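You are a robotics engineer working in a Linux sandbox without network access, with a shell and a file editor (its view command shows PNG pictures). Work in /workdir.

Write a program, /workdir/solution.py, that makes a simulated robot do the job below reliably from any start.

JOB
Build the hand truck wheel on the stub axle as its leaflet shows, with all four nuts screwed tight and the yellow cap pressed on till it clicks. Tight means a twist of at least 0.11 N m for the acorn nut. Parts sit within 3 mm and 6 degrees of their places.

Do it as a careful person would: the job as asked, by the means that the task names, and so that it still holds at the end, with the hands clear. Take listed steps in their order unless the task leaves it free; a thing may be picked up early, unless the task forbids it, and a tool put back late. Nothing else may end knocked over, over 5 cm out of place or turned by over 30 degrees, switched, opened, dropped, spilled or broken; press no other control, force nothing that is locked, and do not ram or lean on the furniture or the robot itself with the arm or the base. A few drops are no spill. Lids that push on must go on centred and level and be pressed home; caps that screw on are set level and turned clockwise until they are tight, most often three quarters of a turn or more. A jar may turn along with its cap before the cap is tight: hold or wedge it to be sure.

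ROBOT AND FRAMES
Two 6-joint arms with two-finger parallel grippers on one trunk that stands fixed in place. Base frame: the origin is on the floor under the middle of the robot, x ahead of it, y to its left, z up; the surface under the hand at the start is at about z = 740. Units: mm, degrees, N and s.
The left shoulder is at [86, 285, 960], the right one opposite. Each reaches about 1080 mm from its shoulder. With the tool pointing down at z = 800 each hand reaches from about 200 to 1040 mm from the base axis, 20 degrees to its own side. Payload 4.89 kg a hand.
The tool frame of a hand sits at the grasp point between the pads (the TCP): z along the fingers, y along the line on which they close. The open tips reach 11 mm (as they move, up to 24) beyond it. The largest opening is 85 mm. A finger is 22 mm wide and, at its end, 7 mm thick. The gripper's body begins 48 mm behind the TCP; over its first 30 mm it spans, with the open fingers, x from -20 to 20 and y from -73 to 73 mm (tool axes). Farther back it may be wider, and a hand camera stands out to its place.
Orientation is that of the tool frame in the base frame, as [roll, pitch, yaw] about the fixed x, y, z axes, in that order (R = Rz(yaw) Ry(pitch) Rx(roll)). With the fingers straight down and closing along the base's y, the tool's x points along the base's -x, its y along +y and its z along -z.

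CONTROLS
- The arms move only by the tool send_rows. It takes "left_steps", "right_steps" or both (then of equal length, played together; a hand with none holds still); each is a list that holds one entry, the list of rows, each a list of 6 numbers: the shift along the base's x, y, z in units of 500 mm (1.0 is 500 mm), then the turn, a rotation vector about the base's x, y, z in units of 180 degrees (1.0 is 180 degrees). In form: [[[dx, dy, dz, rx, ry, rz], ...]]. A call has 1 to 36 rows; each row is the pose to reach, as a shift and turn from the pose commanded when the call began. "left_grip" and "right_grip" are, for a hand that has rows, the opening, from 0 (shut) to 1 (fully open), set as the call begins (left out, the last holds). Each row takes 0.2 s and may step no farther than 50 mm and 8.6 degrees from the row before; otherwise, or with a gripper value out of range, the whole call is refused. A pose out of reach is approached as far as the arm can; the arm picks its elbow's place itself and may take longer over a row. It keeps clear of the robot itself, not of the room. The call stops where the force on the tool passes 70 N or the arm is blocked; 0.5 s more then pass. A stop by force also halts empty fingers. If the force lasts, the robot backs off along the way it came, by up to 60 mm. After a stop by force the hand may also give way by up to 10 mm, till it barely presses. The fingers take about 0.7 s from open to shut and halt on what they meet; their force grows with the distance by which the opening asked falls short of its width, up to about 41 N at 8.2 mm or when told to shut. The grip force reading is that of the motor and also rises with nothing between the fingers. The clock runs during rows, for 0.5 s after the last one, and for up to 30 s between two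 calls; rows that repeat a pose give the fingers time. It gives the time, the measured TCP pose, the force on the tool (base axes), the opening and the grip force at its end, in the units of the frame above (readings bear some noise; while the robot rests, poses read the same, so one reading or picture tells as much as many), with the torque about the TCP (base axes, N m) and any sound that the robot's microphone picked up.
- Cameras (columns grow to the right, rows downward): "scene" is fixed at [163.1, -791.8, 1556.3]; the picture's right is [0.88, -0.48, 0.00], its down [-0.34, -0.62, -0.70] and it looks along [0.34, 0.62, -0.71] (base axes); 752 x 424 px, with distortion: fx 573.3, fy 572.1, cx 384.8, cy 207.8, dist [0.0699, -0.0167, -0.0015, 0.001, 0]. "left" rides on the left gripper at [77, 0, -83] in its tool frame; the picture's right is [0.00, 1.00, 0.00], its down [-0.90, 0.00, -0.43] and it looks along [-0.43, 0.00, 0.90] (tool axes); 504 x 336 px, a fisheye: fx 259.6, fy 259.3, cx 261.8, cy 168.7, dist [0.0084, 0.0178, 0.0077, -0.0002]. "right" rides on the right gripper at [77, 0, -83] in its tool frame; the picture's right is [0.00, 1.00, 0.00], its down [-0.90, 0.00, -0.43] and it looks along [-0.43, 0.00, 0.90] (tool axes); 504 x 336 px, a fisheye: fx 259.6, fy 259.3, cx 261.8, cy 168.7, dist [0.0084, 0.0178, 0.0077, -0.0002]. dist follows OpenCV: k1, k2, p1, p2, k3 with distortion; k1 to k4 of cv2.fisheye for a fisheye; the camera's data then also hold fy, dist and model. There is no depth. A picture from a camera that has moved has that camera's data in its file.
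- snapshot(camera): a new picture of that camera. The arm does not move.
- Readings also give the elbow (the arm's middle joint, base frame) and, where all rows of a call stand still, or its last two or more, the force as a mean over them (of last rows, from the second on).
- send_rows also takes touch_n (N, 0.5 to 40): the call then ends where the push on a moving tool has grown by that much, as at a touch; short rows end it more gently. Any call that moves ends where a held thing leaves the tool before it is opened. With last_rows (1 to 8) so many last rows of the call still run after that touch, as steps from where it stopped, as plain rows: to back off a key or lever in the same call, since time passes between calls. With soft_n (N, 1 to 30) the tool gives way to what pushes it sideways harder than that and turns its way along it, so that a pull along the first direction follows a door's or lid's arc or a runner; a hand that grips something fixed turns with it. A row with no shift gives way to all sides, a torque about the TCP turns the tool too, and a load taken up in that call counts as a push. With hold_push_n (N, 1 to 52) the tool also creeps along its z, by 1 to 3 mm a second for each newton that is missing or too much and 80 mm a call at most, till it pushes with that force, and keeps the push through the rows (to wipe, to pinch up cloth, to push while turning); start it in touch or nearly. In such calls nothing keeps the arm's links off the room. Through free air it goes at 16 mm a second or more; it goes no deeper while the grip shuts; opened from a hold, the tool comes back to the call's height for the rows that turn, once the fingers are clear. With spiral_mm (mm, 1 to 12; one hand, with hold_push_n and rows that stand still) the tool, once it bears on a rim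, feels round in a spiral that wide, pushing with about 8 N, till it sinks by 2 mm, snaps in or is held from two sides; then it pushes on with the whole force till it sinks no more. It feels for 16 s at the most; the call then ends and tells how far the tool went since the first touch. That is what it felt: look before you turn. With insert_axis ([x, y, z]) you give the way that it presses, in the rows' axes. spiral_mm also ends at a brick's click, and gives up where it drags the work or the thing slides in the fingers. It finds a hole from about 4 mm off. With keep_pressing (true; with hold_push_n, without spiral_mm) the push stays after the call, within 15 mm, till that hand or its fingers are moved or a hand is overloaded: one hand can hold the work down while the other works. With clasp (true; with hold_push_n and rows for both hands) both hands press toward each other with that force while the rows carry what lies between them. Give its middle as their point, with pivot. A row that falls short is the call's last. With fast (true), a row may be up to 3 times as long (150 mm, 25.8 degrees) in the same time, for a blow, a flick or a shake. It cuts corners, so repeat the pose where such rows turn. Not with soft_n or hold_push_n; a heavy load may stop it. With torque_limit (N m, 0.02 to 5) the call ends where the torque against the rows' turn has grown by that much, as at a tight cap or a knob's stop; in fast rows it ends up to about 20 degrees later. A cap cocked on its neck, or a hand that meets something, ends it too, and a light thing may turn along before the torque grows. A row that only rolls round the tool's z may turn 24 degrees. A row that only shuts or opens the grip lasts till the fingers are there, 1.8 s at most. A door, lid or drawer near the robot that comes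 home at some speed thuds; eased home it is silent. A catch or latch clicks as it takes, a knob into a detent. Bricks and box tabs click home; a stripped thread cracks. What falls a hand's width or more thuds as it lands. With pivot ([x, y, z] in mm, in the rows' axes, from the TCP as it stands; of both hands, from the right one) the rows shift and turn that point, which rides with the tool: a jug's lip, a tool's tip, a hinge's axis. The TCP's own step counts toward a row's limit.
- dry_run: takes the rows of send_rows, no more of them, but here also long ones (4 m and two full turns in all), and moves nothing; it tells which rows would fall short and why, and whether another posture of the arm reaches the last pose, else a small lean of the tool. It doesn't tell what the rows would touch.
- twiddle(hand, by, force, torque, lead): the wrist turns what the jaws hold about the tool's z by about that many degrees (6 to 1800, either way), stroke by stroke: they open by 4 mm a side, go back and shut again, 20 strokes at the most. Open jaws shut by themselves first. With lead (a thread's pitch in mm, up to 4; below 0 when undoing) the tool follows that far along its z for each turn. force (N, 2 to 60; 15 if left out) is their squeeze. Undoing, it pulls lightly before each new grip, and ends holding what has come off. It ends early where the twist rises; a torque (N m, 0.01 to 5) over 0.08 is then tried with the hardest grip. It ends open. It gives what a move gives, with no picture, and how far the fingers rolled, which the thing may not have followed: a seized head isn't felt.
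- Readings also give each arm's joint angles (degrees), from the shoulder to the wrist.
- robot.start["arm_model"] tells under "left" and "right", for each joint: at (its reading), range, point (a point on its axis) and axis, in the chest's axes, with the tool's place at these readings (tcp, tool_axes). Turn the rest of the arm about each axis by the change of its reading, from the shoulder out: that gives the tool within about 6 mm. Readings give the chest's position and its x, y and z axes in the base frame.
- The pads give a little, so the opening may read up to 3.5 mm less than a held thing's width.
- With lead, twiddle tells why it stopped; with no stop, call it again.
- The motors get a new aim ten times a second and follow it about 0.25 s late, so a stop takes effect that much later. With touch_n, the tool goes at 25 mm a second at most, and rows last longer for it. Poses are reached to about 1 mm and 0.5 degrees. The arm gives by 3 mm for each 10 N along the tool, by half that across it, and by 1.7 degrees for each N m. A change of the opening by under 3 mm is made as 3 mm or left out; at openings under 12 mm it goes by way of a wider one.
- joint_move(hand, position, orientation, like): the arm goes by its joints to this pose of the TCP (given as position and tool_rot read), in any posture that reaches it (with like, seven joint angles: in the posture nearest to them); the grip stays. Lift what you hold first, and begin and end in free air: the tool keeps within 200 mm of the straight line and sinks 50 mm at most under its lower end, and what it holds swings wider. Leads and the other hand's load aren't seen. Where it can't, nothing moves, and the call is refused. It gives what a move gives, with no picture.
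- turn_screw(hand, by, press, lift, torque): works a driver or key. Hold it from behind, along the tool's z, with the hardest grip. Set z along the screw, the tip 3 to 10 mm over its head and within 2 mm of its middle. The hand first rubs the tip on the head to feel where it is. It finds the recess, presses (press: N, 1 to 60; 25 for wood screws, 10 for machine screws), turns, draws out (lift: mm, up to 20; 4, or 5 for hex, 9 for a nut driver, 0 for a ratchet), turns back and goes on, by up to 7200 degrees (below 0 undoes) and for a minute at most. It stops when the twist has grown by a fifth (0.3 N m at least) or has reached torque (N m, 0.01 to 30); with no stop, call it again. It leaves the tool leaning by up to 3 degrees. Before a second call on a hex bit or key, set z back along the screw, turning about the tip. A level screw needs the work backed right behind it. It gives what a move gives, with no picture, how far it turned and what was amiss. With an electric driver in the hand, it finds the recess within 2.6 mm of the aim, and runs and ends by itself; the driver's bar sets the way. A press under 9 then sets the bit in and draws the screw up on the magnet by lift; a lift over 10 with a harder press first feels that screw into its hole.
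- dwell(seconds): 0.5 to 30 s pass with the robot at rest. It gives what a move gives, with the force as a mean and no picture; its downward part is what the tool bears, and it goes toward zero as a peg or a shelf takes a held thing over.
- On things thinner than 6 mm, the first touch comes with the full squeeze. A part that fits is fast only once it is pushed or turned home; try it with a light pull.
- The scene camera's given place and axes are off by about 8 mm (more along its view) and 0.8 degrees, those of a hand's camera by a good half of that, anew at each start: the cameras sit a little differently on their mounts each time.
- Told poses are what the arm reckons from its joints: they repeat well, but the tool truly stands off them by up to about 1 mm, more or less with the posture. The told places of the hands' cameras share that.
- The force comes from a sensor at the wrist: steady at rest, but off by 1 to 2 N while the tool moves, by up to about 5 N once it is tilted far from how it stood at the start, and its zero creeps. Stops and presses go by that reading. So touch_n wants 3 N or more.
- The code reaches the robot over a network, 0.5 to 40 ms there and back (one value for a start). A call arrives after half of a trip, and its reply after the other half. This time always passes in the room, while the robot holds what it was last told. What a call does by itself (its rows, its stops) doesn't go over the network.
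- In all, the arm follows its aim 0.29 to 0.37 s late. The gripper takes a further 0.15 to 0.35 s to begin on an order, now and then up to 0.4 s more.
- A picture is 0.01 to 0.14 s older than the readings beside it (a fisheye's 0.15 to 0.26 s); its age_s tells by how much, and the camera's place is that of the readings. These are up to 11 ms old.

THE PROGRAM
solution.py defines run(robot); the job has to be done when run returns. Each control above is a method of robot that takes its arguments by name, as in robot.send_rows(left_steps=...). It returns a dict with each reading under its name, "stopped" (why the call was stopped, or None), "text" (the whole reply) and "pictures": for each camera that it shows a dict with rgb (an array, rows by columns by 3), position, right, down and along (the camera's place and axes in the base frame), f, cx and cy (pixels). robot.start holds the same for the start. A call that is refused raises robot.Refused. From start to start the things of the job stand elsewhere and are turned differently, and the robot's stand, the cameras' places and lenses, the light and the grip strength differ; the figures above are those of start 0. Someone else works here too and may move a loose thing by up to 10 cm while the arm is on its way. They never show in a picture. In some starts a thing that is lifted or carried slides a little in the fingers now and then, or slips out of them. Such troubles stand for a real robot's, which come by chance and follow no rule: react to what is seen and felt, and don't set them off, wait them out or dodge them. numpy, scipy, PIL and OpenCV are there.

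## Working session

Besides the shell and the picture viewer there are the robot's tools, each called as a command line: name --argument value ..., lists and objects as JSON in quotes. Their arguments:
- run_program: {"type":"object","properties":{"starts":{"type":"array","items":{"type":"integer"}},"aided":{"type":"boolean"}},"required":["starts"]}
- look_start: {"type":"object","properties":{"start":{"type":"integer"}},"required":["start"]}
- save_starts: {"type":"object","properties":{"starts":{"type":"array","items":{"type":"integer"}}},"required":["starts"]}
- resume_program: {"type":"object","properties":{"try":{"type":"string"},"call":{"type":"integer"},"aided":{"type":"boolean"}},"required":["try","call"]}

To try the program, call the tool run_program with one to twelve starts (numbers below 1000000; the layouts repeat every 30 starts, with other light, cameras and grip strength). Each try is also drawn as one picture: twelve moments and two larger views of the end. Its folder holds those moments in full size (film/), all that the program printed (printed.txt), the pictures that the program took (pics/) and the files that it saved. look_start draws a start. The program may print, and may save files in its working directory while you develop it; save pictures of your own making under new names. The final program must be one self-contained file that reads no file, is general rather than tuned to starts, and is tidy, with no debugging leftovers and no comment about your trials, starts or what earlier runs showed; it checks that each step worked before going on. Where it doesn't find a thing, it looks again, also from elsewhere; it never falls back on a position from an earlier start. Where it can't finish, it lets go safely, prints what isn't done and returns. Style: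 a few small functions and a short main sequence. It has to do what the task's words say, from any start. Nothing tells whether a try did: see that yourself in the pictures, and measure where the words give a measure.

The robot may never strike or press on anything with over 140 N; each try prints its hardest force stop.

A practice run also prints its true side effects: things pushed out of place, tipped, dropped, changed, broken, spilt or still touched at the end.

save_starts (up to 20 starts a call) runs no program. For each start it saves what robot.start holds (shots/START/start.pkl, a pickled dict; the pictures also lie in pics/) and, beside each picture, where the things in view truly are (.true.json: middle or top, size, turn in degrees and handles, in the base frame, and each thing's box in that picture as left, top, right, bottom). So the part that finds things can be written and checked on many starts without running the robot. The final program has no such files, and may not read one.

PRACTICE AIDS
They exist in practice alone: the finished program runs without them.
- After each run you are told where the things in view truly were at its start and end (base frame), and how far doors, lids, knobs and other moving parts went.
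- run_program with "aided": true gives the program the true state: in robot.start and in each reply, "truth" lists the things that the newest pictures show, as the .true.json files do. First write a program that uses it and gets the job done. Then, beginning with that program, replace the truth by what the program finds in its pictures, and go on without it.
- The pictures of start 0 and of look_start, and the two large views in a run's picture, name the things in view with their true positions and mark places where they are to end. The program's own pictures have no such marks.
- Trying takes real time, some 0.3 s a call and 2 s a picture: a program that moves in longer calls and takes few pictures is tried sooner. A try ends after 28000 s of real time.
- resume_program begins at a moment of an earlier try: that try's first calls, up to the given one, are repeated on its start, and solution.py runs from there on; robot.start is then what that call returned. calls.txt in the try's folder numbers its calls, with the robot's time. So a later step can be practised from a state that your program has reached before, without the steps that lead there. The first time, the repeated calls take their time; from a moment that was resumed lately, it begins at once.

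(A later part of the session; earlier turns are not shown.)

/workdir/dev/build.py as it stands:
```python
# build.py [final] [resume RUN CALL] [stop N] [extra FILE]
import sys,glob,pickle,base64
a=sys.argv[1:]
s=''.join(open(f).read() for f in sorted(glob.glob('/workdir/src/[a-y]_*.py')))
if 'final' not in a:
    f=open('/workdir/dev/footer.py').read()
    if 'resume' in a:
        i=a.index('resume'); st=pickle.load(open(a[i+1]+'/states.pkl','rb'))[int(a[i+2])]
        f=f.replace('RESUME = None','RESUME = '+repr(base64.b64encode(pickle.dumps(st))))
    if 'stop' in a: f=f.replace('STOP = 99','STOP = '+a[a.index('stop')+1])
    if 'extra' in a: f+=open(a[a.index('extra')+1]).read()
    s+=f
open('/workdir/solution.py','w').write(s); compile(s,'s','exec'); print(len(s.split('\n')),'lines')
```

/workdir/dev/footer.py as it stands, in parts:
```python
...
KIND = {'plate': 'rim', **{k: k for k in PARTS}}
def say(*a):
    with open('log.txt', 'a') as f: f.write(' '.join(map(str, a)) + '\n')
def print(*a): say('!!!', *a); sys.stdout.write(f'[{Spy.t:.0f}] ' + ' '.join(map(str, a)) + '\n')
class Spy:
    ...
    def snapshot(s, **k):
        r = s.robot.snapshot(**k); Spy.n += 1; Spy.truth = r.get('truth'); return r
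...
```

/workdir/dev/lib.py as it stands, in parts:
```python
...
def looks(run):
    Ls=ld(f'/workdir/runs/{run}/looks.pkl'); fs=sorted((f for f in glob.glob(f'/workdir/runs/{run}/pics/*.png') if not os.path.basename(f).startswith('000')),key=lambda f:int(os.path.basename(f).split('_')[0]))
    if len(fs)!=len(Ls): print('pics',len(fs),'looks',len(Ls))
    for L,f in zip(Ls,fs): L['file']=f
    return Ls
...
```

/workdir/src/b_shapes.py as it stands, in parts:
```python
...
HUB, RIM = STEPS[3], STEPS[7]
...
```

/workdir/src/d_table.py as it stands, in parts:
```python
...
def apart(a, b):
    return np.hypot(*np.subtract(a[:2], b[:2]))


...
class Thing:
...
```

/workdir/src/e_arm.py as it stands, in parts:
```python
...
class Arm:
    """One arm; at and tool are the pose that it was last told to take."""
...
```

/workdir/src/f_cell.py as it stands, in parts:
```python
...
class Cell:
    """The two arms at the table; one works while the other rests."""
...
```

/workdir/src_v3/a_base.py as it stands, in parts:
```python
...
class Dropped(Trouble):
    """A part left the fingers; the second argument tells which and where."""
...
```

View /workdir/runs/023_start104/film.png

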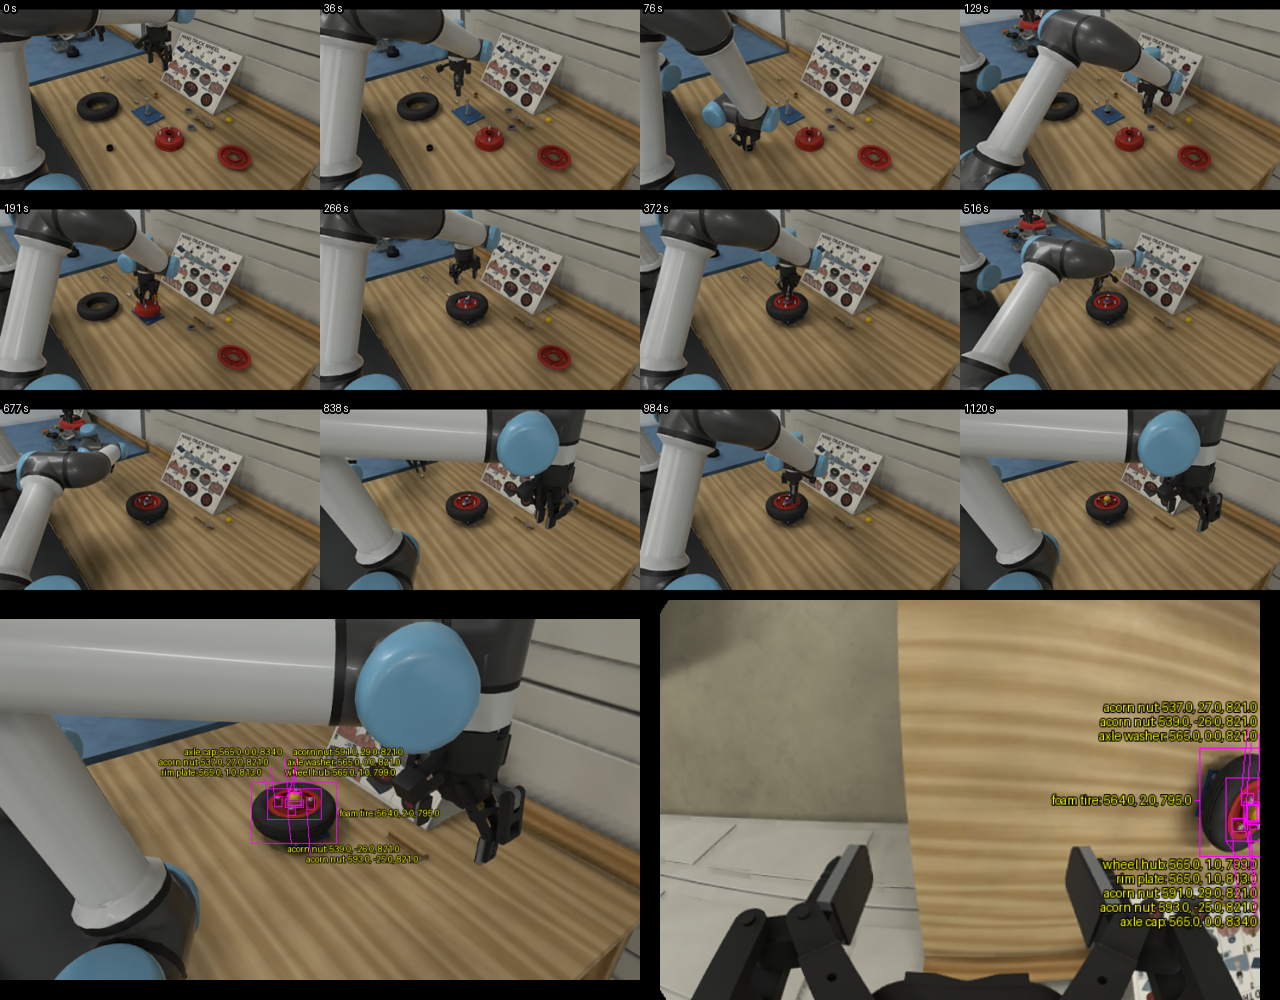

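```bash
cd /workdir; cp -r src src_v4; cp solution.py out/final_023.py; ls runs/023_start104 runs/023_start104/pics | head -120; head -5 runs/023_start104/calls.txt; grep -n spiral runs/023_start1*/calls.txt | cut -c1-200
```

```text
runs/023_start104:
calls.txt
film
film.png
pics
printed.txt
solution.py

runs/023_start104/pics:
000_left.json
000_left.png
000_right.json
000_right.png
000_scene.json
000_scene.png
007_right.json
007_right.png
013_left.json
013_left.png
016_left.json
016_left.png
022_right.json
022_right.png
025_right.json
025_right.png
029_right.json
029_right.png
032_right.json
032_right.png
036_right.json
036_right.png
039_right.json
039_right.png
042_right.json
042_right.png
046_right.json
046_right.png
049_right.json
049_right.png
055_left.json
055_left.png
059_left.json
059_left.png
062_left.json
062_left.png
065_left.json
065_left.png
069_left.json
069_left.png
072_left.json
072_left.png
078_right.json
078_right.png
081_right.json
081_right.png
089_right.json
089_right.png
097_right.json
097_right.png
101_right.json
101_right.png
103_right.json
103_right.png
107_right.json
107_right.png
109_right.json
109_right.png
118_right.json
118_right.png
126_right.json
126_right.png
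130_right.json
130_right.png
132_right.json
132_right.png
140_right.json
140_right.png
148_right.json
148_right.png
151_right.json
151_right.png
154_right.json
154_right.png
168_right.json
168_right.png
170_right.json
170_right.png
174_right.json
174_right.png
176_right.json
176_right.png
184_right.json
184_right.png
192_right.json
192_right.png
195_right.json
195_right.png
197_right.json
197_right.png
205_right.json
205_right.png
213_right.json
213_right.png
216_right.json
216_right.png
218_right.json
218_right.png
226_right.json
226_right.png
234_right.json
234_right.png
237_right.json
237_right.png
239_right.json
239_right.png
247_right.json
247_right.png
255_right.json
255_right.png
258_right.json
1 0.0 s dry_run
2 2.7 s send_rows
3 2.7 s dry_run
4 3.5 s send_rows
5 5.1 s send_rows
```

```bash
cd /workdir; ls runs/023_start104/pics | grep png | tail -22 | tr '\n' ' '; tail -75 runs/023_start104/calls.txt | tr '\n' ';'; cat dev/mont.py
```

```text
521_right.png 523_right.png 530_right.png 603_left.png 605_left.png 619_right.png 621_right.png 628_right.png 699_right.png 701_right.png 708_right.png 719_right.png 723_right.png 725_right.png 732_right.png 739_right.png 742_right.png 744_right.png 751_right.png 760_right.png 771_right.png 781_right.png 653 1012.8 s send_rows;654 1015.3 s send_rows;655 1021.3 s send_rows;656 1021.7 s dry_run;657 1025.8 s send_rows;658 1027.6 s send_rows;659 1028.8 s send_rows;660 1028.8 s dry_run;661 1029.9 s send_rows;662 1033.1 s send_rows;663 1033.1 s snapshot;664 1033.8 s dry_run;665 1036.3 s send_rows;666 1036.3 s snapshot;667 1037.7 s send_rows;668 1037.8 s snapshot;669 1039.0 s dry_run;670 1041.8 s send_rows;671 1043.8 s send_rows;672 1045.8 s send_rows;673 1045.9 s dry_run;674 1050.5 s send_rows;675 1050.5 s snapshot;676 1051.4 s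 send_rows;677 1054.4 s send_rows;678 1056.1 s send_rows;679 1056.1 s dry_run;680 1056.9 s send_rows;681 1059.2 s send_rows;682 1059.2 s snapshot;683 1059.7 s dry_run;684 1062.9 s send_rows;685 1062.9 s snapshot;686 1064.4 s send_rows;687 1064.4 s snapshot;688 1065.0 s dry_run;689 1067.3 s send_rows;690 1069.3 s send_rows;691 1070.7 s send_rows;692 1070.8 s dry_run;693 1075.0 s send_rows;694 1075.0 s snapshot;695 1075.9 s send_rows;696 1078.2 s send_rows;697 1084.6 s send_rows;698 1085.8 s send_rows;699 1087.4 s send_rows;700 1087.5 s dry_run;701 1088.3 s send_rows;702 1090.1 s send_rows;703 1090.1 s snapshot;704 1090.4 s dry_run;705 1094.2 s send_rows;706 1096.2 s send_rows;707 1098.2 s send_rows;708 1099.5 s send_rows;709 1100.7 s send_rows;710 1100.7 s dry_run;711 1101.6 s send_rows;712 1103.4 s send_rows;713 1103.4 s snapshot;714 1103.7 s dry_run;715 1106.1 s send_rows;716 1108.1 s send_rows;717 1109.9 s send_rows;718 1110.8 s send_rows;719 1112.0 s send_rows;720 1112.0 s dry_run;721 1112.8 s send_rows;722 1114.7 s send_rows;723 1114.7 s snapshot;724 1115.0 s dry_run;725 1118.8 s send_rows;726 1118.8 s dry_run;727 1120.4 s send_rows;import pickle, numpy as np, cv2, sys
ims=[]
for s in range(12):
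    d=pickle.load(open(f'shots/{s}/start.pkl','rb'))
    ims.append(d['pictures']['scene']['rgb'])
M=np.vstack([np.hstack(ims[i*3:i*3+3]) for i in range(4)])
cv2.imwrite('out/m.png',M[:,:,::-1])
```

```bash
cd /workdir; cat > dev/pm.py <<'E'
import sys,cv2,glob,numpy as np
run=sys.argv[1]; a,b=int(sys.argv[2]),int(sys.argv[3])
fs=[f for f in sorted(glob.glob(f'runs/{run}/pics/*.png'),key=lambda f:int(f.split('/')[-1].split('_')[0])) if a<=int(f.split('/')[-1].split('_')[0])<=b and 'scene' not in f]
ims=[]
for f in fs:
    im=cv2.imread(f); cv2.putText(im,f.split('/')[-1][:-4],(5,20),0,.6,(0,255,255),2); ims.append(im)
c=int(sys.argv[4]) if len(sys.argv)>4 else 3
while len(ims)%c: ims.append(ims[0]*0)
cv2.imwrite('out/m.png',np.vstack([np.hstack(ims[i:i+c]) for i in range(0,len(ims),c)])); print(len(fs))
E
python3 dev/pm.py 023_start104 695 745
```

```text
10
```

View /workdir/out/m.png

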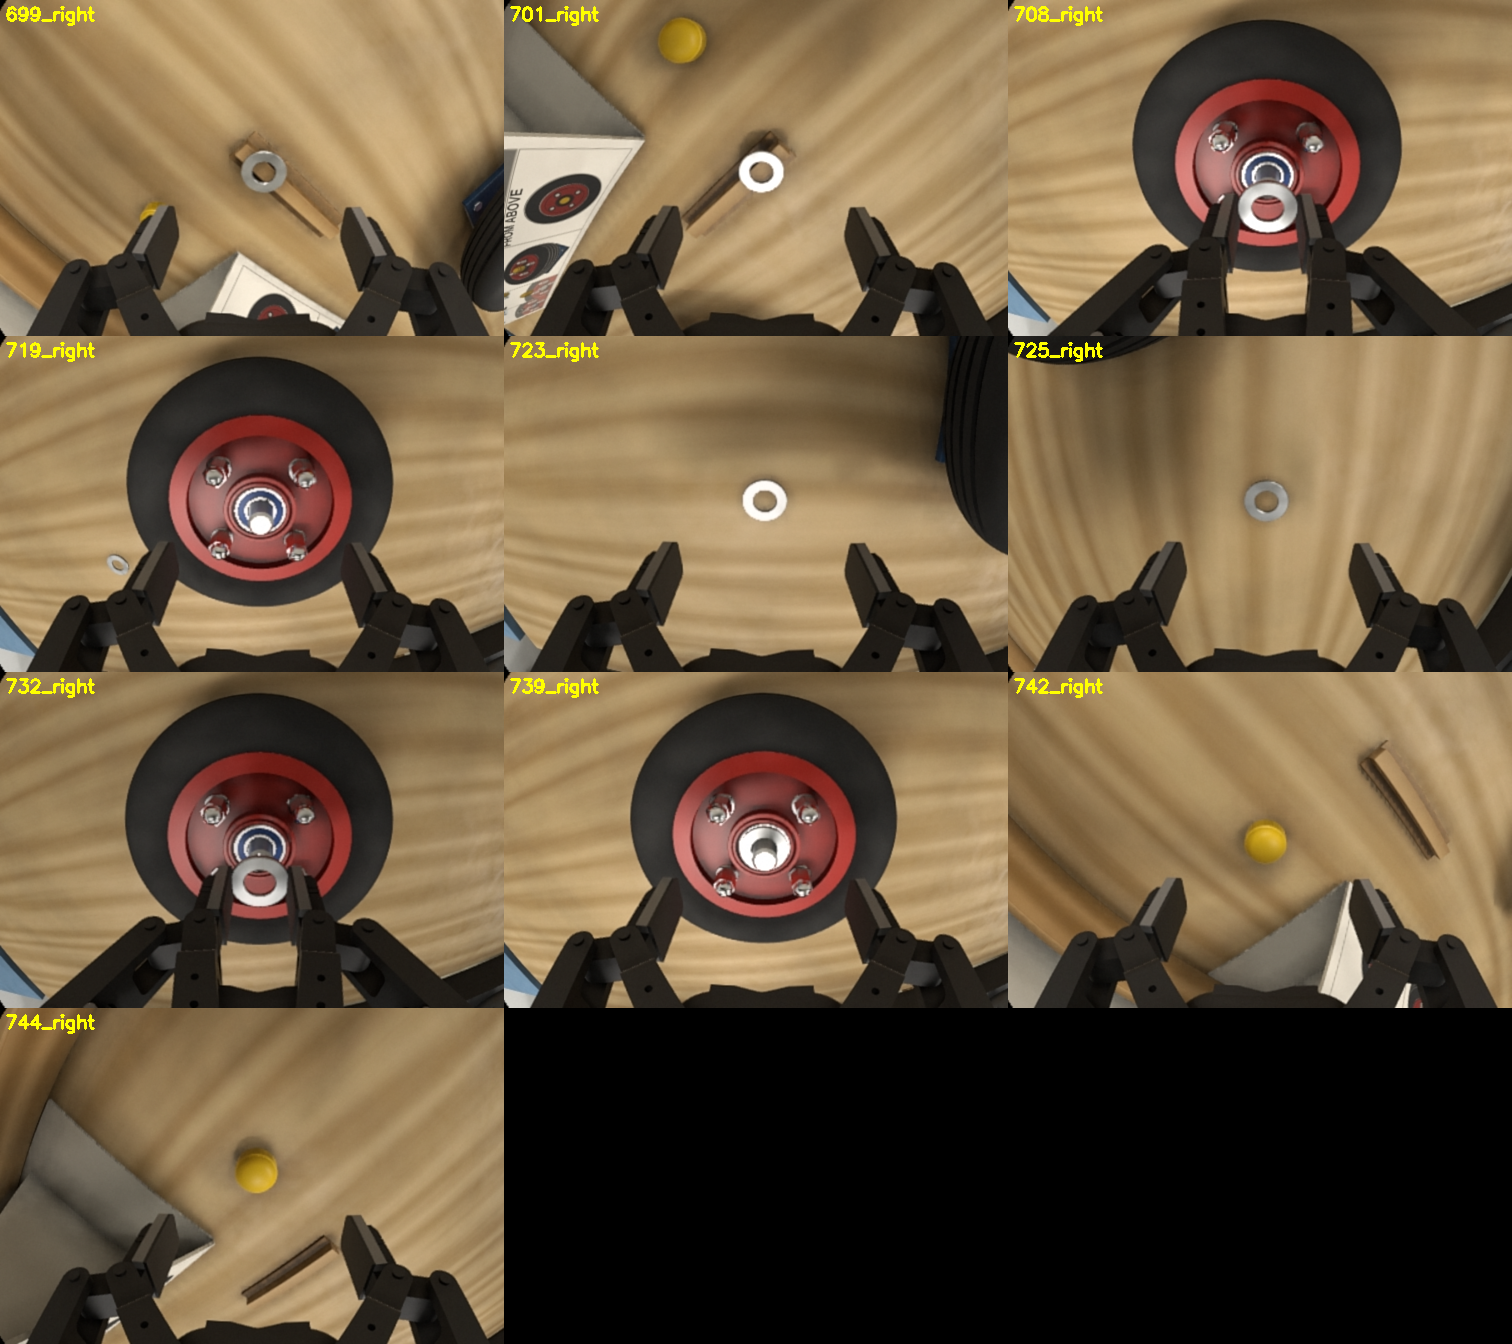

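```bash
cd /workdir
cat > dev/x_wheel.py <<'E'


# dev only: lets go of a carried small part over the wheel
_rng, _move, _dropped, _cell = None, Arm.move, {}, []
_init = Cell.__init__
def init(cell, robot): _init(cell, robot); _cell.append(cell)
Cell.__init__ = init
LIMIT = dict(nut=4, washer=1, cap=1, sleeve=1, bearing=1)
def move(arm, poses, **o):
    global _rng
    if _rng is None: _rng = np.random.default_rng(int(abs(arm.robot.start['pictures']['scene']['rgb'].sum())) + Spy.n)
    tb = _cell[0].table
    who = [f.name for f in traceback.extract_stack()]
    if not (arm.hold and who[-2] == 'travel' and 'aim' in who and HUB in tb.mounted and len(poses) > 4
            and _dropped.get(arm.hold.kind, 0) < LIMIT.get(arm.hold.kind, 0) and _rng.random() < .6):
        return _move(arm, poses, **o)
    near = [i for i, (p, R) in enumerate(poses[:-2]) if i > 1 and apart(p, tb.axle) < (105 if RIM in tb.mounted else 70)]
    if not near: return _move(arm, poses, **o)
    k = max(int(_rng.choice(near)) - 1, 1); kind = arm.hold.kind; _dropped[kind] = _dropped.get(kind, 0) + 1
    _move(arm, poses[:k], **o)
    hold, arm.hold = arm.hold, None
    _move(arm, poses[k:k + 3], **{**o, 'grip': hold.width + 12})
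    lost = Thing(kind, arm.at + arm.tool @ hold.foot)
    arm.robot.robot.dwell(seconds=1); Spy.n += 1
    r = arm.robot.robot.snapshot(camera='scene'); Spy.n += 1; Spy.looks.append(dict(n=Spy.n, who=['scene'], side='scene'))
    say('DROP', kind, lost.at - tb.axle, [(np.round(t['centre'] - tb.axle).tolist(), t['tilt']) for t in r.get('truth') or [] if KIND.get(t['name'].split()[-1]) == kind])
    raise Dropped(f'DROP {kind}', lost)
Arm.move = move
E
python3 dev/build.py extra dev/x_wheel.py
```

```text
1423 lines
```

run_program --starts '[68,69,70,71,72,73,74,75,76,77,78,79]' --aided true

```text
start 68: the program ran to its end; ended at 1302 s after 933 calls; force stops 0; side effects: none; picture: runs/024_start68/film.png
truly, at the start (base frame, mm): axle collar middle [849.0, -296.0, 748.0], turned 112.0 degrees; axle washer middle [730.0, -178.0, 755.0], turned -90.0 degrees; ball bearing middle [655.0, -57.0, 745.0], turned 105.0 degrees; wheel hub middle [393.0, -40.0, 766.0], turned -90.0 degrees; spacer sleeve middle [643.0, -116.0, 752.0], turned 164.0 degrees; ball bearing middle [654.0, -190.0, 745.0], turned 178.0 degrees; foam tire middle [584.0, 239.0, 766.0], turned 83.0 degrees; rim plate middle [637.0, -425.0, 746.0], turned 10.0 degrees; axle washer middle [725.0, -249.0, 755.0], turned -86.0 degrees; acorn nut middle [464.0, 99.0, 747.0], turned 170.0 degrees; acorn nut middle [294.0, 319.0, 747.0], turned 46.0 degrees; acorn nut middle [673.0, 410.0, 747.0], turned 160.0 degrees; acorn nut middle [768.0, 256.0, 747.0], turned -170.0 degrees; axle cap middle [833.0, -431.0, 751.0], turned 113.0 degrees; wheel leaflet middle [882.0, -1.0, 873.0], turned -93.0 degrees
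truly, at the end (base frame, mm): axle washer middle [730.0, -178.0, 755.0], turned -90.0 degrees; wheel hub middle [565.0, 0.0, 799.0], turned -133.0 degrees; ball bearing middle [565.0, 0.0, 814.0], turned -163.0 degrees; foam tire middle [565.0, 0.0, 795.0], turned 55.0 degrees; rim plate middle [566.0, 0.0, 813.0], turned 48.0 degrees; acorn nut middle [588.0, 26.0, 817.0], turned 45.0 degrees; acorn nut middle [564.0, 38.0, 829.0], turned 54.0 degrees; acorn nut middle [527.0, -1.0, 821.0], turned -116.0 degrees; acorn nut middle [603.0, 2.0, 821.0], turned -26.0 degrees; axle cap middle [833.0, -431.0, 751.0], turned 113.0 degrees
[216] DROP sleeve
[282] no sleeve found
[464] DROP nut
[497] the fingers missed the nut
[884] DROP nut
[907] the fingers missed the nut
[933] the fingers missed the nut
[950] DROP nut
[1008] the fingers missed the nut
[1027] DROP nut
[1152] the nut binds before it is down
[1200] the nut does not go on
[1226] the fingers missed the nut
[1294] no nut found
[1302] Not done: nut, nut, washer, cap

start 69: the program ran to its end; ended at 1285 s after 997 calls; force stops 0; side effects: none; picture: runs/024_start69/film.png
truly, at the start (base frame, mm): axle collar middle [778.0, -507.0, 748.0], turned 104.0 degrees; axle washer middle [878.0, -273.0, 755.0], turned -88.0 degrees; ball bearing middle [470.0, -327.0, 745.0], turned 116.0 degrees; wheel hub middle [745.0, -304.0, 766.0], turned -121.0 degrees; spacer sleeve middle [869.0, -125.0, 752.0], turned 56.0 degrees; ball bearing middle [860.0, -445.0, 745.0], turned -12.0 degrees; foam tire middle [757.0, 199.0, 766.0], turned 171.0 degrees; rim plate middle [590.0, -547.0, 746.0], turned 143.0 degrees; axle washer middle [880.0, -342.0, 755.0], turned -90.0 degrees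; acorn nut middle [564.0, 61.0, 747.0], turned 130.0 degrees; acorn nut middle [889.0, 343.0, 747.0], turned 102.0 degrees; acorn nut middle [669.0, 31.0, 747.0], turned -77.0 degrees; acorn nut middle [841.0, 381.0, 747.0], turned -11.0 degrees; axle cap middle [1015.0, -389.0, 751.0], turned 18.0 degrees
truly, at the end (base frame, mm): axle washer middle [878.0, -273.0, 755.0], turned -88.0 degrees; ball bearing middle [715.0, -100.0, 814.0], turned 177.0 degrees; wheel hub middle [715.0, -99.0, 799.0], turned -93.0 degrees; foam tire middle [715.0, -99.0, 795.0], turned 166.0 degrees; rim plate middle [715.0, -99.0, 813.0], turned 177.0 degrees; acorn nut middle [679.0, -105.0, 817.0], turned 96.0 degrees; acorn nut middle [686.0, -86.0, 817.0], turned -108.0 degrees; acorn nut middle [743.0, -74.0, 821.0], turned -78.0 degrees; acorn nut middle [687.0, -124.0, 821.0], turned -93.0 degrees; axle cap middle [1015.0, -389.0, 751.0], turned 18.0 degrees
[79] the collar slipped out of the fingers
[236] DROP sleeve
[338] the rim slipped out of the fingers
[549] DROP nut
[570] the fingers met something over the nut
[582] the fingers met something over the nut
[611] the nut slipped out of the fingers
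[677] DROP nut
[889] the fingers met something over the nut
[914] the fingers missed the nut
[932] the fingers met something over the nut
[954] the fingers met something over the nut
[980] the fingers met something over the nut
[1002] the fingers missed the nut
[1020] the fingers met something over the nut
[1089] no nut found
[1118] the fingers missed the nut
[1157] the fingers met something over the nut
[1176] the fingers met something over the nut
[1200] the fingers met something over the nut
[1224] the fingers met something over the nut
[1277] no nut found
[1285] Not done: nut, nut, washer, cap

start 70: the program ran to its end; ended at 1364 s after 938 calls; force stops 0; side effects: none; picture: runs/024_start70/film.png
truly, at the start (base frame, mm): axle collar middle [651.0, -307.0, 748.0], turned -173.0 degrees; axle washer middle [827.0, -279.0, 755.0], turned -94.0 degrees; ball bearing middle [833.0, -71.0, 745.0], turned 39.0 degrees; wheel hub middle [523.0, -240.0, 766.0], turned 94.0 degrees; spacer sleeve middle [762.0, -151.0, 752.0], turned 159.0 degrees; ball bearing middle [752.0, -272.0, 745.0], turned -73.0 degrees; foam tire middle [516.0, 118.0, 766.0], turned -81.0 degrees; rim plate middle [496.0, -475.0, 746.0], turned 101.0 degrees; axle washer middle [830.0, -342.0, 755.0], turned -90.0 degrees; acorn nut middle [725.0, 207.0, 747.0], turned -46.0 degrees; acorn nut middle [729.0, 268.0, 747.0], turned -155.0 degrees; acorn nut middle [536.0, 276.0, 747.0], turned -63.0 degrees; acorn nut middle [696.0, 328.0, 747.0], turned 97.0 degrees; axle cap middle [952.0, -356.0, 751.0], turned 35.0 degrees
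truly, at the end (base frame, mm): wheel hub middle [665.0, -100.0, 799.0], turned 89.0 degrees; ball bearing middle [665.0, -100.0, 814.0], turned -32.0 degrees; foam tire middle [665.0, -100.0, 795.0], turned -174.0 degrees; rim plate middle [665.0, -100.0, 813.0], turned 179.0 degrees; axle washer middle [665.0, -100.0, 821.0], turned -57.0 degrees; acorn nut middle [693.0, -74.0, 821.0], turned 166.0 degrees; acorn nut middle [638.0, -126.0, 821.0], turned 45.0 degrees; acorn nut middle [639.0, -73.0, 821.0], turned -105.0 degrees; acorn nut middle [692.0, -128.0, 821.0], turned 44.0 degrees; axle cap middle [665.0, -100.0, 834.0], turned -171.0 degrees
[191] DROP sleeve
[340] DROP nut
[372] DROP nut
[560] the nut slipped out of the fingers
[815] the nut slipped out of the fingers
[1026] DROP nut
[1193] the washer slipped out of the fingers
[1252] no cap found
[1275] DROP cap
[1364] The wheel is built.

start 71: the program ran to its end; ended at 1873 s after 1387 calls; force stops 0; side effects: none; picture: runs/024_start71/film.png
truly, at the start (base frame, mm): axle collar middle [701.0, -180.0, 748.0], turned -31.0 degrees; axle washer middle [780.0, -328.0, 755.0], turned -90.0 degrees; ball bearing middle [860.0, -432.0, 745.0], turned -171.0 degrees; wheel hub middle [507.0, -300.0, 766.0], turned 122.0 degrees; spacer sleeve middle [825.0, -484.0, 752.0], turned -32.0 degrees; ball bearing middle [762.0, -185.0, 745.0], turned 54.0 degrees; foam tire middle [478.0, 42.0, 766.0], turned -147.0 degrees; rim plate middle [532.0, -530.0, 746.0], turned -136.0 degrees; axle washer middle [780.0, -392.0, 755.0], turned -90.0 degrees; acorn nut middle [729.0, 296.0, 747.0], turned -34.0 degrees; acorn nut middle [788.0, 24.0, 747.0], turned -127.0 degrees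; acorn nut middle [774.0, -90.0, 747.0], turned 26.0 degrees; acorn nut middle [723.0, 247.0, 747.0], turned 141.0 degrees; axle cap middle [884.0, -488.0, 751.0], turned 140.0 degrees; wheel leaflet middle [949.0, -133.0, 873.0], turned -89.0 degrees
truly, at the end (base frame, mm): ball bearing middle [615.0, -150.0, 814.0], turned 178.0 degrees; wheel hub middle [615.0, -150.0, 799.0], turned 179.0 degrees; foam tire middle [616.0, -150.0, 795.0], turned -149.0 degrees; rim plate middle [615.0, -150.0, 813.0], turned -91.0 degrees; axle washer middle [615.0, -150.0, 821.0], turned 23.0 degrees; acorn nut middle [589.0, -122.0, 821.0], turned 165.0 degrees; acorn nut middle [643.0, -123.0, 821.0], turned -44.0 degrees; acorn nut middle [588.0, -176.0, 821.0], turned -14.0 degrees; acorn nut middle [642.0, -177.0, 821.0], turned -165.0 degrees; axle cap middle [615.0, -150.0, 834.0], turned 155.0 degrees; filter cover middle [590.0, 760.0, 773.0], turned -90.0 degrees
[323] DROP nut
[394] the nut slipped out of the fingers
[443] DROP nut
[473] DROP nut
[506] the nut slipped out of the fingers
[847] no nut found
[1331] DROP washer
[1368] the fingers missed the washer
[1450] no washer found
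[1502] no washer found
[1526] the fingers missed the washer
[1582] no washer found
[1607] the fingers missed the washer
[1623] the washer slipped out of the fingers
[1647] the fingers missed the washer
[1666] the fingers met something over the washer
[1714] no washer found
[1758] no washer found
[1814] DROP cap
[1873] The wheel is built.

start 72: the program ran to its end; ended at 999 s after 891 calls; force stops 0; side effects: none; picture: runs/024_start72/film.png
truly, at the start (base frame, mm): axle collar middle [400.0, -212.0, 748.0], turned -178.0 degrees; axle washer middle [727.0, -376.0, 755.0], turned -94.0 degrees; ball bearing middle [693.0, -170.0, 745.0], turned 114.0 degrees; wheel hub middle [588.0, -401.0, 766.0], turned 141.0 degrees; spacer sleeve middle [313.0, -347.0, 752.0], turned 2.0 degrees; ball bearing middle [711.0, -622.0, 745.0], turned -139.0 degrees; foam tire middle [405.0, 41.0, 766.0], turned 125.0 degrees; rim plate middle [472.0, -612.0, 746.0], turned 10.0 degrees; axle washer middle [728.0, -447.0, 755.0], turned -84.0 degrees; acorn nut middle [329.0, 280.0, 747.0], turned -151.0 degrees; acorn nut middle [597.0, 272.0, 747.0], turned -151.0 degrees; acorn nut middle [685.0, -29.0, 747.0], turned 36.0 degrees; acorn nut middle [768.0, 108.0, 747.0], turned 13.0 degrees; axle cap middle [439.0, -292.0, 751.0], turned -1.0 degrees; wheel leaflet middle [872.0, -266.0, 873.0], turned -88.0 degrees
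truly, at the end (base frame, mm): wheel hub middle [564.0, -199.0, 799.0], turned 79.0 degrees; spacer sleeve middle [565.0, -200.0, 796.0], turned 122.0 degrees; ball bearing middle [564.0, -209.0, 834.0], turned 128.0 degrees; foam tire middle [405.0, 41.0, 766.0], turned 125.0 degrees; rim plate middle [472.0, -612.0, 746.0], turned 10.0 degrees; axle washer middle [728.0, -447.0, 755.0], turned -84.0 degrees; acorn nut middle [329.0, 280.0, 747.0], turned -151.0 degrees; acorn nut middle [597.0, 272.0, 747.0], turned -151.0 degrees; acorn nut middle [685.0, -29.0, 747.0], turned 36.0 degrees; acorn nut middle [768.0, 108.0, 747.0], turned 13.0 degrees; axle cap middle [456.0, -376.0, 751.0], turned 27.0 degrees; filter cover middle [540.0, 710.0, 773.0], turned -90.0 degrees
[219] the sleeve slipped out of the fingers
[303] DROP bearing
[327] the bearing slipped out of the fingers
[353] the fingers missed the bearing
[380] the bearing does not go on
[448] no bearing found
[518] no bearing found
[595] no bearing found
[666] no bearing found
[698] the fingers missed the bearing
[706] there is no way to grip the bearing
[778] no bearing found
[848] no bearing found
[918] no bearing found
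[992] no bearing found
[999] Not done: bearing, tire, rim, nut, nut, nut, nut, washer, cap

start 73: the program ran to its end; ended at 1396 s after 1031 calls; force stops 0; side effects: none; picture: runs/024_start73/film.png
truly, at the start (base frame, mm): axle collar middle [453.0, -417.0, 748.0], turned -102.0 degrees; axle washer middle [730.0, -328.0, 755.0], turned -90.0 degrees; ball bearing middle [385.0, -351.0, 745.0], turned -70.0 degrees; wheel hub middle [382.0, -230.0, 766.0], turned 17.0 degrees; spacer sleeve middle [555.0, -296.0, 752.0], turned -88.0 degrees; ball bearing middle [747.0, -577.0, 745.0], turned 36.0 degrees; foam tire middle [561.0, 26.0, 766.0], turned 143.0 degrees; rim plate middle [438.0, -572.0, 746.0], turned 9.0 degrees; axle washer middle [730.0, -392.0, 755.0], turned -90.0 degrees; acorn nut middle [582.0, 280.0, 747.0], turned -83.0 degrees; acorn nut middle [787.0, 186.0, 747.0], turned -177.0 degrees; acorn nut middle [504.0, 197.0, 747.0], turned 161.0 degrees; acorn nut middle [685.0, 351.0, 747.0], turned -36.0 degrees; axle cap middle [890.0, -370.0, 751.0], turned 43.0 degrees; wheel leaflet middle [848.0, -75.0, 873.0], turned -90.0 degrees
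truly, at the end (base frame, mm): axle washer middle [730.0, -328.0, 755.0], turned -90.0 degrees; wheel hub middle [565.0, -149.0, 799.0], turned -80.0 degrees; ball bearing middle [565.0, -150.0, 814.0], turned -118.0 degrees; foam tire middle [565.0, -150.0, 795.0], turned 109.0 degrees; rim plate middle [565.0, -150.0, 813.0], turned 100.0 degrees; acorn nut middle [596.0, -171.0, 821.0], turned -4.0 degrees; acorn nut middle [605.0, -145.0, 821.0], turned 76.0 degrees; acorn nut middle [587.0, -118.0, 821.0], turned 143.0 degrees; acorn nut middle [534.0, -128.0, 821.0], turned 149.0 degrees; axle cap middle [890.0, -370.0, 751.0], turned 43.0 degrees; filter cover middle [540.0, 760.0, 773.0], turned -90.0 degrees
[203] DROP bearing
[230] the fingers missed the bearing
[249] the fingers missed the bearing
[273] the fingers missed the bearing
[294] the fingers missed the bearing
[313] the fingers missed the bearing
[333] the fingers missed the bearing
[353] the fingers missed the bearing
[373] the fingers missed the bearing
[394] the fingers missed the bearing
[413] the fingers missed the bearing
[435] the fingers missed the bearing
[457] the fingers missed the bearing
[560] the nut slipped out of the fingers
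[648] DROP nut
[676] the fingers met something over the nut
[1132] there is no way to grip the nut
[1150] there is no way to grip the nut
[1169] there is no way to grip the nut
[1246] no nut found
[1269] DROP nut
[1291] the fingers met something over the nut
[1316] there is no way to grip the nut
[1344] the fingers met something over the nut
[1370] DROP nut
[1391] the fingers met something over the nut
[1391] the right arm cannot get there
[1391] the right arm cannot get there
[1391] the right arm cannot get there
[1391] the right arm cannot get there
[1396] Not done: nut, washer, cap

start 74: the program ran to its end; ended at 812 s after 606 calls; force stops 0; side effects: none; picture: runs/024_start74/film.png
truly, at the start (base frame, mm): axle collar middle [314.0, -98.0, 748.0], turned -120.0 degrees; axle washer middle [728.0, -172.0, 755.0], turned -93.0 degrees; ball bearing middle [737.0, -101.0, 745.0], turned 55.0 degrees; wheel hub middle [534.0, -207.0, 766.0], turned -85.0 degrees; spacer sleeve middle [685.0, 99.0, 752.0], turned 147.0 degrees; ball bearing middle [660.0, -203.0, 745.0], turned -92.0 degrees; foam tire middle [396.0, 179.0, 766.0], turned -10.0 degrees; rim plate middle [672.0, -431.0, 746.0], turned -7.0 degrees; axle washer middle [730.0, -242.0, 755.0], turned -90.0 degrees; acorn nut middle [577.0, 120.0, 747.0], turned 2.0 degrees; acorn nut middle [721.0, 310.0, 747.0], turned 87.0 degrees; acorn nut middle [560.0, 481.0, 747.0], turned -175.0 degrees; acorn nut middle [561.0, 431.0, 747.0], turned -35.0 degrees; axle cap middle [832.0, -270.0, 751.0], turned -103.0 degrees; wheel leaflet middle [906.0, 15.0, 873.0], turned -90.0 degrees
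truly, at the end (base frame, mm): axle collar middle [565.0, 0.0, 762.0], turned -112.0 degrees; axle washer middle [565.0, 0.0, 771.0], turned -48.0 degrees; ball bearing middle [565.0, 0.0, 778.0], turned 27.0 degrees; wheel hub middle [565.0, 0.0, 799.0], turned -90.0 degrees; spacer sleeve middle [565.0, 0.0, 796.0], turned 66.0 degrees; ball bearing middle [565.0, 0.0, 813.0], turned -12.0 degrees; foam tire middle [565.0, 0.0, 795.0], turned -10.0 degrees; rim plate middle [565.0, 0.0, 813.0], turned 0.0 degrees; axle washer middle [730.0, -242.0, 755.0], turned -90.0 degrees; acorn nut middle [566.0, 90.0, 752.0], turned 21.0 degrees; acorn nut middle [429.0, 326.0, 752.0], turned -121.0 degrees; acorn nut middle [560.0, 481.0, 747.0], turned -175.0 degrees; acorn nut middle [530.0, 251.0, 752.0], turned -120.0 degrees; axle cap middle [832.0, -270.0, 751.0], turned -103.0 degrees
[216] DROP sleeve
[306] DROP bearing
[420] the fingers missed the nut
[552] DROP nut
[635] DROP nut
[666] there is no way to grip the nut
[738] DROP nut
[812] Not done: nut, nut, nut, nut, washer, cap

start 75: the program ran to its end; ended at 2084 s after 1670 calls; force stops 0; side effects: none; picture: runs/024_start75/film.png
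truly, at the start (base frame, mm): axle collar middle [870.0, -475.0, 748.0], turned -68.0 degrees; axle washer middle [730.0, -328.0, 755.0], turned -90.0 degrees; ball bearing middle [636.0, -254.0, 745.0], turned -15.0 degrees; wheel hub middle [375.0, -318.0, 766.0], turned 41.0 degrees; spacer sleeve middle [711.0, -175.0, 752.0], turned -36.0 degrees; ball bearing middle [574.0, -370.0, 745.0], turned -82.0 degrees; foam tire middle [582.0, 131.0, 766.0], turned -101.0 degrees; rim plate middle [476.0, -551.0, 746.0], turned -114.0 degrees; axle washer middle [730.0, -392.0, 755.0], turned -90.0 degrees; acorn nut middle [844.0, 189.0, 747.0], turned -109.0 degrees; acorn nut middle [706.0, 354.0, 747.0], turned -169.0 degrees; acorn nut middle [369.0, 19.0, 747.0], turned 8.0 degrees; acorn nut middle [560.0, 328.0, 747.0], turned 173.0 degrees; axle cap middle [561.0, -301.0, 751.0], turned 36.0 degrees
truly, at the end (base frame, mm): wheel hub middle [564.0, -150.0, 799.0], turned 79.0 degrees; ball bearing middle [565.0, -150.0, 814.0], turned -12.0 degrees; foam tire middle [565.0, -150.0, 795.0], turned -113.0 degrees; rim plate middle [564.0, -150.0, 813.0], turned -102.0 degrees; axle washer middle [730.0, -392.0, 755.0], turned -90.0 degrees; acorn nut middle [532.0, -171.0, 821.0], turned 157.0 degrees; acorn nut middle [543.0, -118.0, 821.0], turned -56.0 degrees; acorn nut middle [481.0, -144.0, 747.0], turned 174.0 degrees; acorn nut middle [596.0, -129.0, 821.0], turned -24.0 degrees; axle cap middle [492.0, -343.0, 751.0], turned 68.0 degrees; filter cover middle [540.0, 760.0, 773.0], turned -90.0 degrees
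[108] the washer slipped out of the fingers
[248] DROP sleeve
[327] DROP bearing
[352] the fingers missed the bearing
[429] no bearing found
[548] DROP nut
[783] DROP nut
[844] the nut slipped out of the fingers
[905] the nut slipped out of the fingers
[933] DROP nut
[1336] no nut found
[1367] no nut found
[1411] there is no way to grip the nut
[1486] no nut found
[1559] no nut found
[1631] no nut found
[1673] there is no way to grip the nut
[1724] no nut found
[1788] no nut found
[1857] no nut found
[1939] no nut found
[1989] no nut found
[2063] no nut found
[2079] there is no way to grip the nut
[2084] Not done: nut, washer, cap

start 76: the program ran to its end; ended at 918 s after 685 calls; force stops 0; side effects: none; picture: runs/024_start76/film.png
truly, at the start (base frame, mm): axle collar middle [820.0, -442.0, 748.0], turned -157.0 degrees; axle washer middle [726.0, -322.0, 755.0], turned -94.0 degrees; ball bearing middle [597.0, -566.0, 745.0], turned -169.0 degrees; wheel hub middle [387.0, -157.0, 766.0], turned 25.0 degrees; spacer sleeve middle [641.0, -292.0, 752.0], turned -25.0 degrees; ball bearing middle [825.0, -529.0, 745.0], turned -177.0 degrees; foam tire middle [504.0, 85.0, 766.0], turned -132.0 degrees; rim plate middle [573.0, -451.0, 746.0], turned -167.0 degrees; axle washer middle [730.0, -392.0, 755.0], turned -90.0 degrees; acorn nut middle [821.0, 168.0, 747.0], turned -22.0 degrees; acorn nut middle [731.0, -74.0, 747.0], turned 175.0 degrees; acorn nut middle [533.0, 296.0, 747.0], turned -26.0 degrees; acorn nut middle [715.0, 167.0, 747.0], turned -149.0 degrees; axle cap middle [719.0, -490.0, 751.0], turned -108.0 degrees
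truly, at the end (base frame, mm): axle collar middle [565.0, -150.0, 762.0], turned -111.0 degrees; axle washer middle [565.0, -150.0, 771.0], turned -53.0 degrees; ball bearing middle [565.0, -150.0, 778.0], turned -126.0 degrees; wheel hub middle [566.0, -150.0, 799.0], turned -6.0 degrees; spacer sleeve middle [565.0, -150.0, 796.0], turned -20.0 degrees; ball bearing middle [565.0, -150.0, 814.0], turned -35.0 degrees; foam tire middle [565.0, -151.0, 795.0], turned 131.0 degrees; rim plate middle [566.0, -151.0, 813.0], turned -96.0 degrees; axle washer middle [730.0, -392.0, 755.0], turned -90.0 degrees; acorn nut middle [548.0, -140.0, 831.0], turned -177.0 degrees; acorn nut middle [596.0, -127.0, 821.0], turned 160.0 degrees; acorn nut middle [381.0, 27.0, 752.0], turned 90.0 degrees; acorn nut middle [535.0, -135.0, 817.0], turned 158.0 degrees; axle cap middle [719.0, -490.0, 751.0], turned -108.0 degrees; filter cover middle [540.0, 760.0, 773.0], turned -90.0 degrees
[221] DROP bearing
[496] DROP nut
[575] DROP nut
[608] DROP nut
[651] the fingers missed the nut
[682] the nut slipped out of the fingers
[741] the nut slipped out of the fingers
[799] DROP nut
[913] the fingers met something over the nut
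[918] Not done: nut, nut, nut, washer, cap

start 77: the program ran to its end; ended at 1348 s after 1036 calls; force stops 0; side effects: none; picture: runs/024_start77/film.png
truly, at the start (base frame, mm): axle collar middle [875.0, -113.0, 748.0], turned -7.0 degrees; axle washer middle [880.0, -278.0, 755.0], turned -90.0 degrees; ball bearing middle [695.0, -409.0, 745.0], turned -128.0 degrees; wheel hub middle [563.0, -125.0, 766.0], turned 16.0 degrees; spacer sleeve middle [771.0, -244.0, 752.0], turned -94.0 degrees; ball bearing middle [815.0, -396.0, 745.0], turned 70.0 degrees; foam tire middle [685.0, 150.0, 766.0], turned -20.0 degrees; rim plate middle [584.0, -430.0, 746.0], turned 94.0 degrees; axle washer middle [879.0, -335.0, 755.0], turned -89.0 degrees; acorn nut middle [911.0, 131.0, 747.0], turned -89.0 degrees; acorn nut middle [982.0, 176.0, 747.0], turned 125.0 degrees; acorn nut middle [864.0, -43.0, 747.0], turned -27.0 degrees; acorn nut middle [761.0, 400.0, 747.0], turned 30.0 degrees; axle cap middle [1018.0, -401.0, 751.0], turned 126.0 degrees
truly, at the end (base frame, mm): axle washer middle [880.0, -278.0, 755.0], turned -90.0 degrees; wheel hub middle [714.0, -100.0, 799.0], turned 2.0 degrees; ball bearing middle [715.0, -99.0, 814.0], turned 92.0 degrees; foam tire middle [715.0, -99.0, 795.0], turned -32.0 degrees; rim plate middle [714.0, -99.0, 813.0], turned 93.0 degrees; acorn nut middle [740.0, -72.0, 821.0], turned -11.0 degrees; acorn nut middle [625.0, -92.0, 748.0], turned 167.0 degrees; acorn nut middle [686.0, -74.0, 821.0], turned 167.0 degrees; acorn nut middle [689.0, -128.0, 821.0], turned 109.0 degrees; axle cap middle [1018.0, -401.0, 751.0], turned 126.0 degrees
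[541] DROP nut
[612] DROP nut
[662] DROP nut
[687] the nut slipped out of the fingers
[916] no nut found
[930] there is no way to grip the nut
[944] there is no way to grip the nut
[952] there is no way to grip the nut
[1102] there is no way to grip the nut
[1124] there is no way to grip the nut
[1151] there is no way to grip the nut
[1164] there is no way to grip the nut
[1178] there is no way to grip the nut
[1203] there is no way to grip the nut
[1226] there is no way to grip the nut
[1234] there is no way to grip the nut
[1248] there is no way to grip the nut
[1272] there is no way to grip the nut
[1291] there is no way to grip the nut
[1304] there is no way to grip the nut
[1323] there is no way to grip the nut
[1341] there is no way to grip the nut
[1348] Not done: nut, washer, cap

start 78: the program ran to its end; ended at 612 s after 463 calls; force stops 0; side effects: none; picture: runs/024_start78/film.png
truly, at the start (base frame, mm): axle collar middle [745.0, -462.0, 748.0], turned 5.0 degrees; axle washer middle [830.0, -328.0, 755.0], turned -90.0 degrees; ball bearing middle [807.0, -193.0, 745.0], turned -17.0 degrees; wheel hub middle [470.0, -169.0, 766.0], turned -40.0 degrees; spacer sleeve middle [745.0, -357.0, 752.0], turned -57.0 degrees; ball bearing middle [747.0, -258.0, 745.0], turned 17.0 degrees; foam tire middle [665.0, 84.0, 766.0], turned -24.0 degrees; rim plate middle [565.0, -374.0, 746.0], turned -130.0 degrees; axle washer middle [830.0, -392.0, 755.0], turned -90.0 degrees; acorn nut middle [825.0, 121.0, 747.0], turned -173.0 degrees; acorn nut middle [799.0, 284.0, 747.0], turned -127.0 degrees; acorn nut middle [831.0, -21.0, 747.0], turned -95.0 degrees; acorn nut middle [914.0, 96.0, 747.0], turned 123.0 degrees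; axle cap middle [916.0, -457.0, 751.0], turned 112.0 degrees
truly, at the end (base frame, mm): axle collar middle [665.0, -150.0, 762.0], turned 5.0 degrees; axle washer middle [665.0, -150.0, 771.0], turned -113.0 degrees; ball bearing middle [665.0, -150.0, 778.0], turned -16.0 degrees; wheel hub middle [666.0, -150.0, 799.0], turned 0.0 degrees; spacer sleeve middle [665.0, -150.0, 796.0], turned -17.0 degrees; ball bearing middle [665.0, -150.0, 813.0], turned -27.0 degrees; foam tire middle [664.0, -150.0, 795.0], turned -69.0 degrees; rim plate middle [666.0, -151.0, 813.0], turned -91.0 degrees; axle washer middle [830.0, -392.0, 755.0], turned -90.0 degrees; acorn nut middle [684.0, -38.0, 747.0], turned -62.0 degrees; acorn nut middle [799.0, 284.0, 747.0], turned -127.0 degrees; acorn nut middle [662.0, -113.0, 821.0], turned 172.0 degrees; acorn nut middle [668.0, 141.0, 747.0], turned -110.0 degrees; axle cap middle [916.0, -457.0, 751.0], turned 112.0 degrees
[313] DROP nut
[390] DROP nut
[420] the fingers met something over the nut
[476] DROP nut
[531] there is no way to grip the nut
[566] there is no way to grip the nut
[588] DROP nut
[605] there is no way to grip the nut
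[612] Not done: nut, nut, nut, nut, washer, cap

start 79: the program ran to its end; ended at 1211 s after 943 calls; force stops 0; side effects: none; picture: runs/024_start79/film.png
truly, at the start (base frame, mm): axle collar middle [656.0, -36.0, 748.0], turned 18.0 degrees; axle washer middle [730.0, -328.0, 755.0], turned -90.0 degrees; ball bearing middle [711.0, -488.0, 745.0], turned 1.0 degrees; wheel hub middle [514.0, -326.0, 766.0], turned -23.0 degrees; spacer sleeve middle [666.0, -120.0, 752.0], turned 69.0 degrees; ball bearing middle [743.0, -630.0, 745.0], turned 171.0 degrees; foam tire middle [422.0, 45.0, 766.0], turned -146.0 degrees; rim plate middle [462.0, -576.0, 746.0], turned -85.0 degrees; axle washer middle [721.0, -398.0, 753.0], turned -90.0 degrees; acorn nut middle [596.0, 245.0, 747.0], turned 3.0 degrees; acorn nut middle [763.0, 168.0, 747.0], turned 23.0 degrees; acorn nut middle [439.0, 345.0, 747.0], turned 21.0 degrees; acorn nut middle [631.0, 189.0, 747.0], turned -52.0 degrees; axle cap middle [801.0, -483.0, 751.0], turned -132.0 degrees; wheel leaflet middle [899.0, -144.0, 873.0], turned -90.0 degrees
truly, at the end (base frame, mm): wheel hub middle [565.0, -151.0, 799.0], turned -5.0 degrees; ball bearing middle [565.0, -150.0, 814.0], turned 172.0 degrees; foam tire middle [565.0, -151.0, 795.0], turned -151.0 degrees; rim plate middle [565.0, -151.0, 813.0], turned -5.0 degrees; axle washer middle [711.0, -402.0, 748.0], turned -102.0 degrees; acorn nut middle [594.0, -126.0, 821.0], turned -138.0 degrees; acorn nut middle [569.0, -114.0, 817.0], turned 173.0 degrees; acorn nut middle [552.0, -116.0, 817.0], turned -137.0 degrees; acorn nut middle [536.0, -175.0, 821.0], turned 161.0 degrees; axle cap middle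 [801.0, -483.0, 751.0], turned -132.0 degrees; filter cover middle [540.0, 760.0, 773.0], turned -90.0 degrees
[114] the fingers missed the washer
[227] DROP sleeve
[570] DROP nut
[589] the fingers met something over the nut
[647] DROP nut
[670] the fingers missed the nut
[686] the fingers missed the nut
[703] the fingers missed the nut
[861] the fingers missed the nut
[885] the fingers met something over the nut
[904] the fingers met something over the nut
[920] there is no way to grip the nut
[945] the fingers met something over the nut
[978] the fingers missed the nut
[1000] the fingers met something over the nut
[1025] the fingers met something over the nut
[1048] the fingers missed the nut
[1113] no nut found
[1136] the fingers missed the nut
[1171] the fingers met something over the nut
[1185] the fingers met something over the nut
[1205] the fingers met something over the nut
[1211] Not done: nut, nut, washer, cap
```

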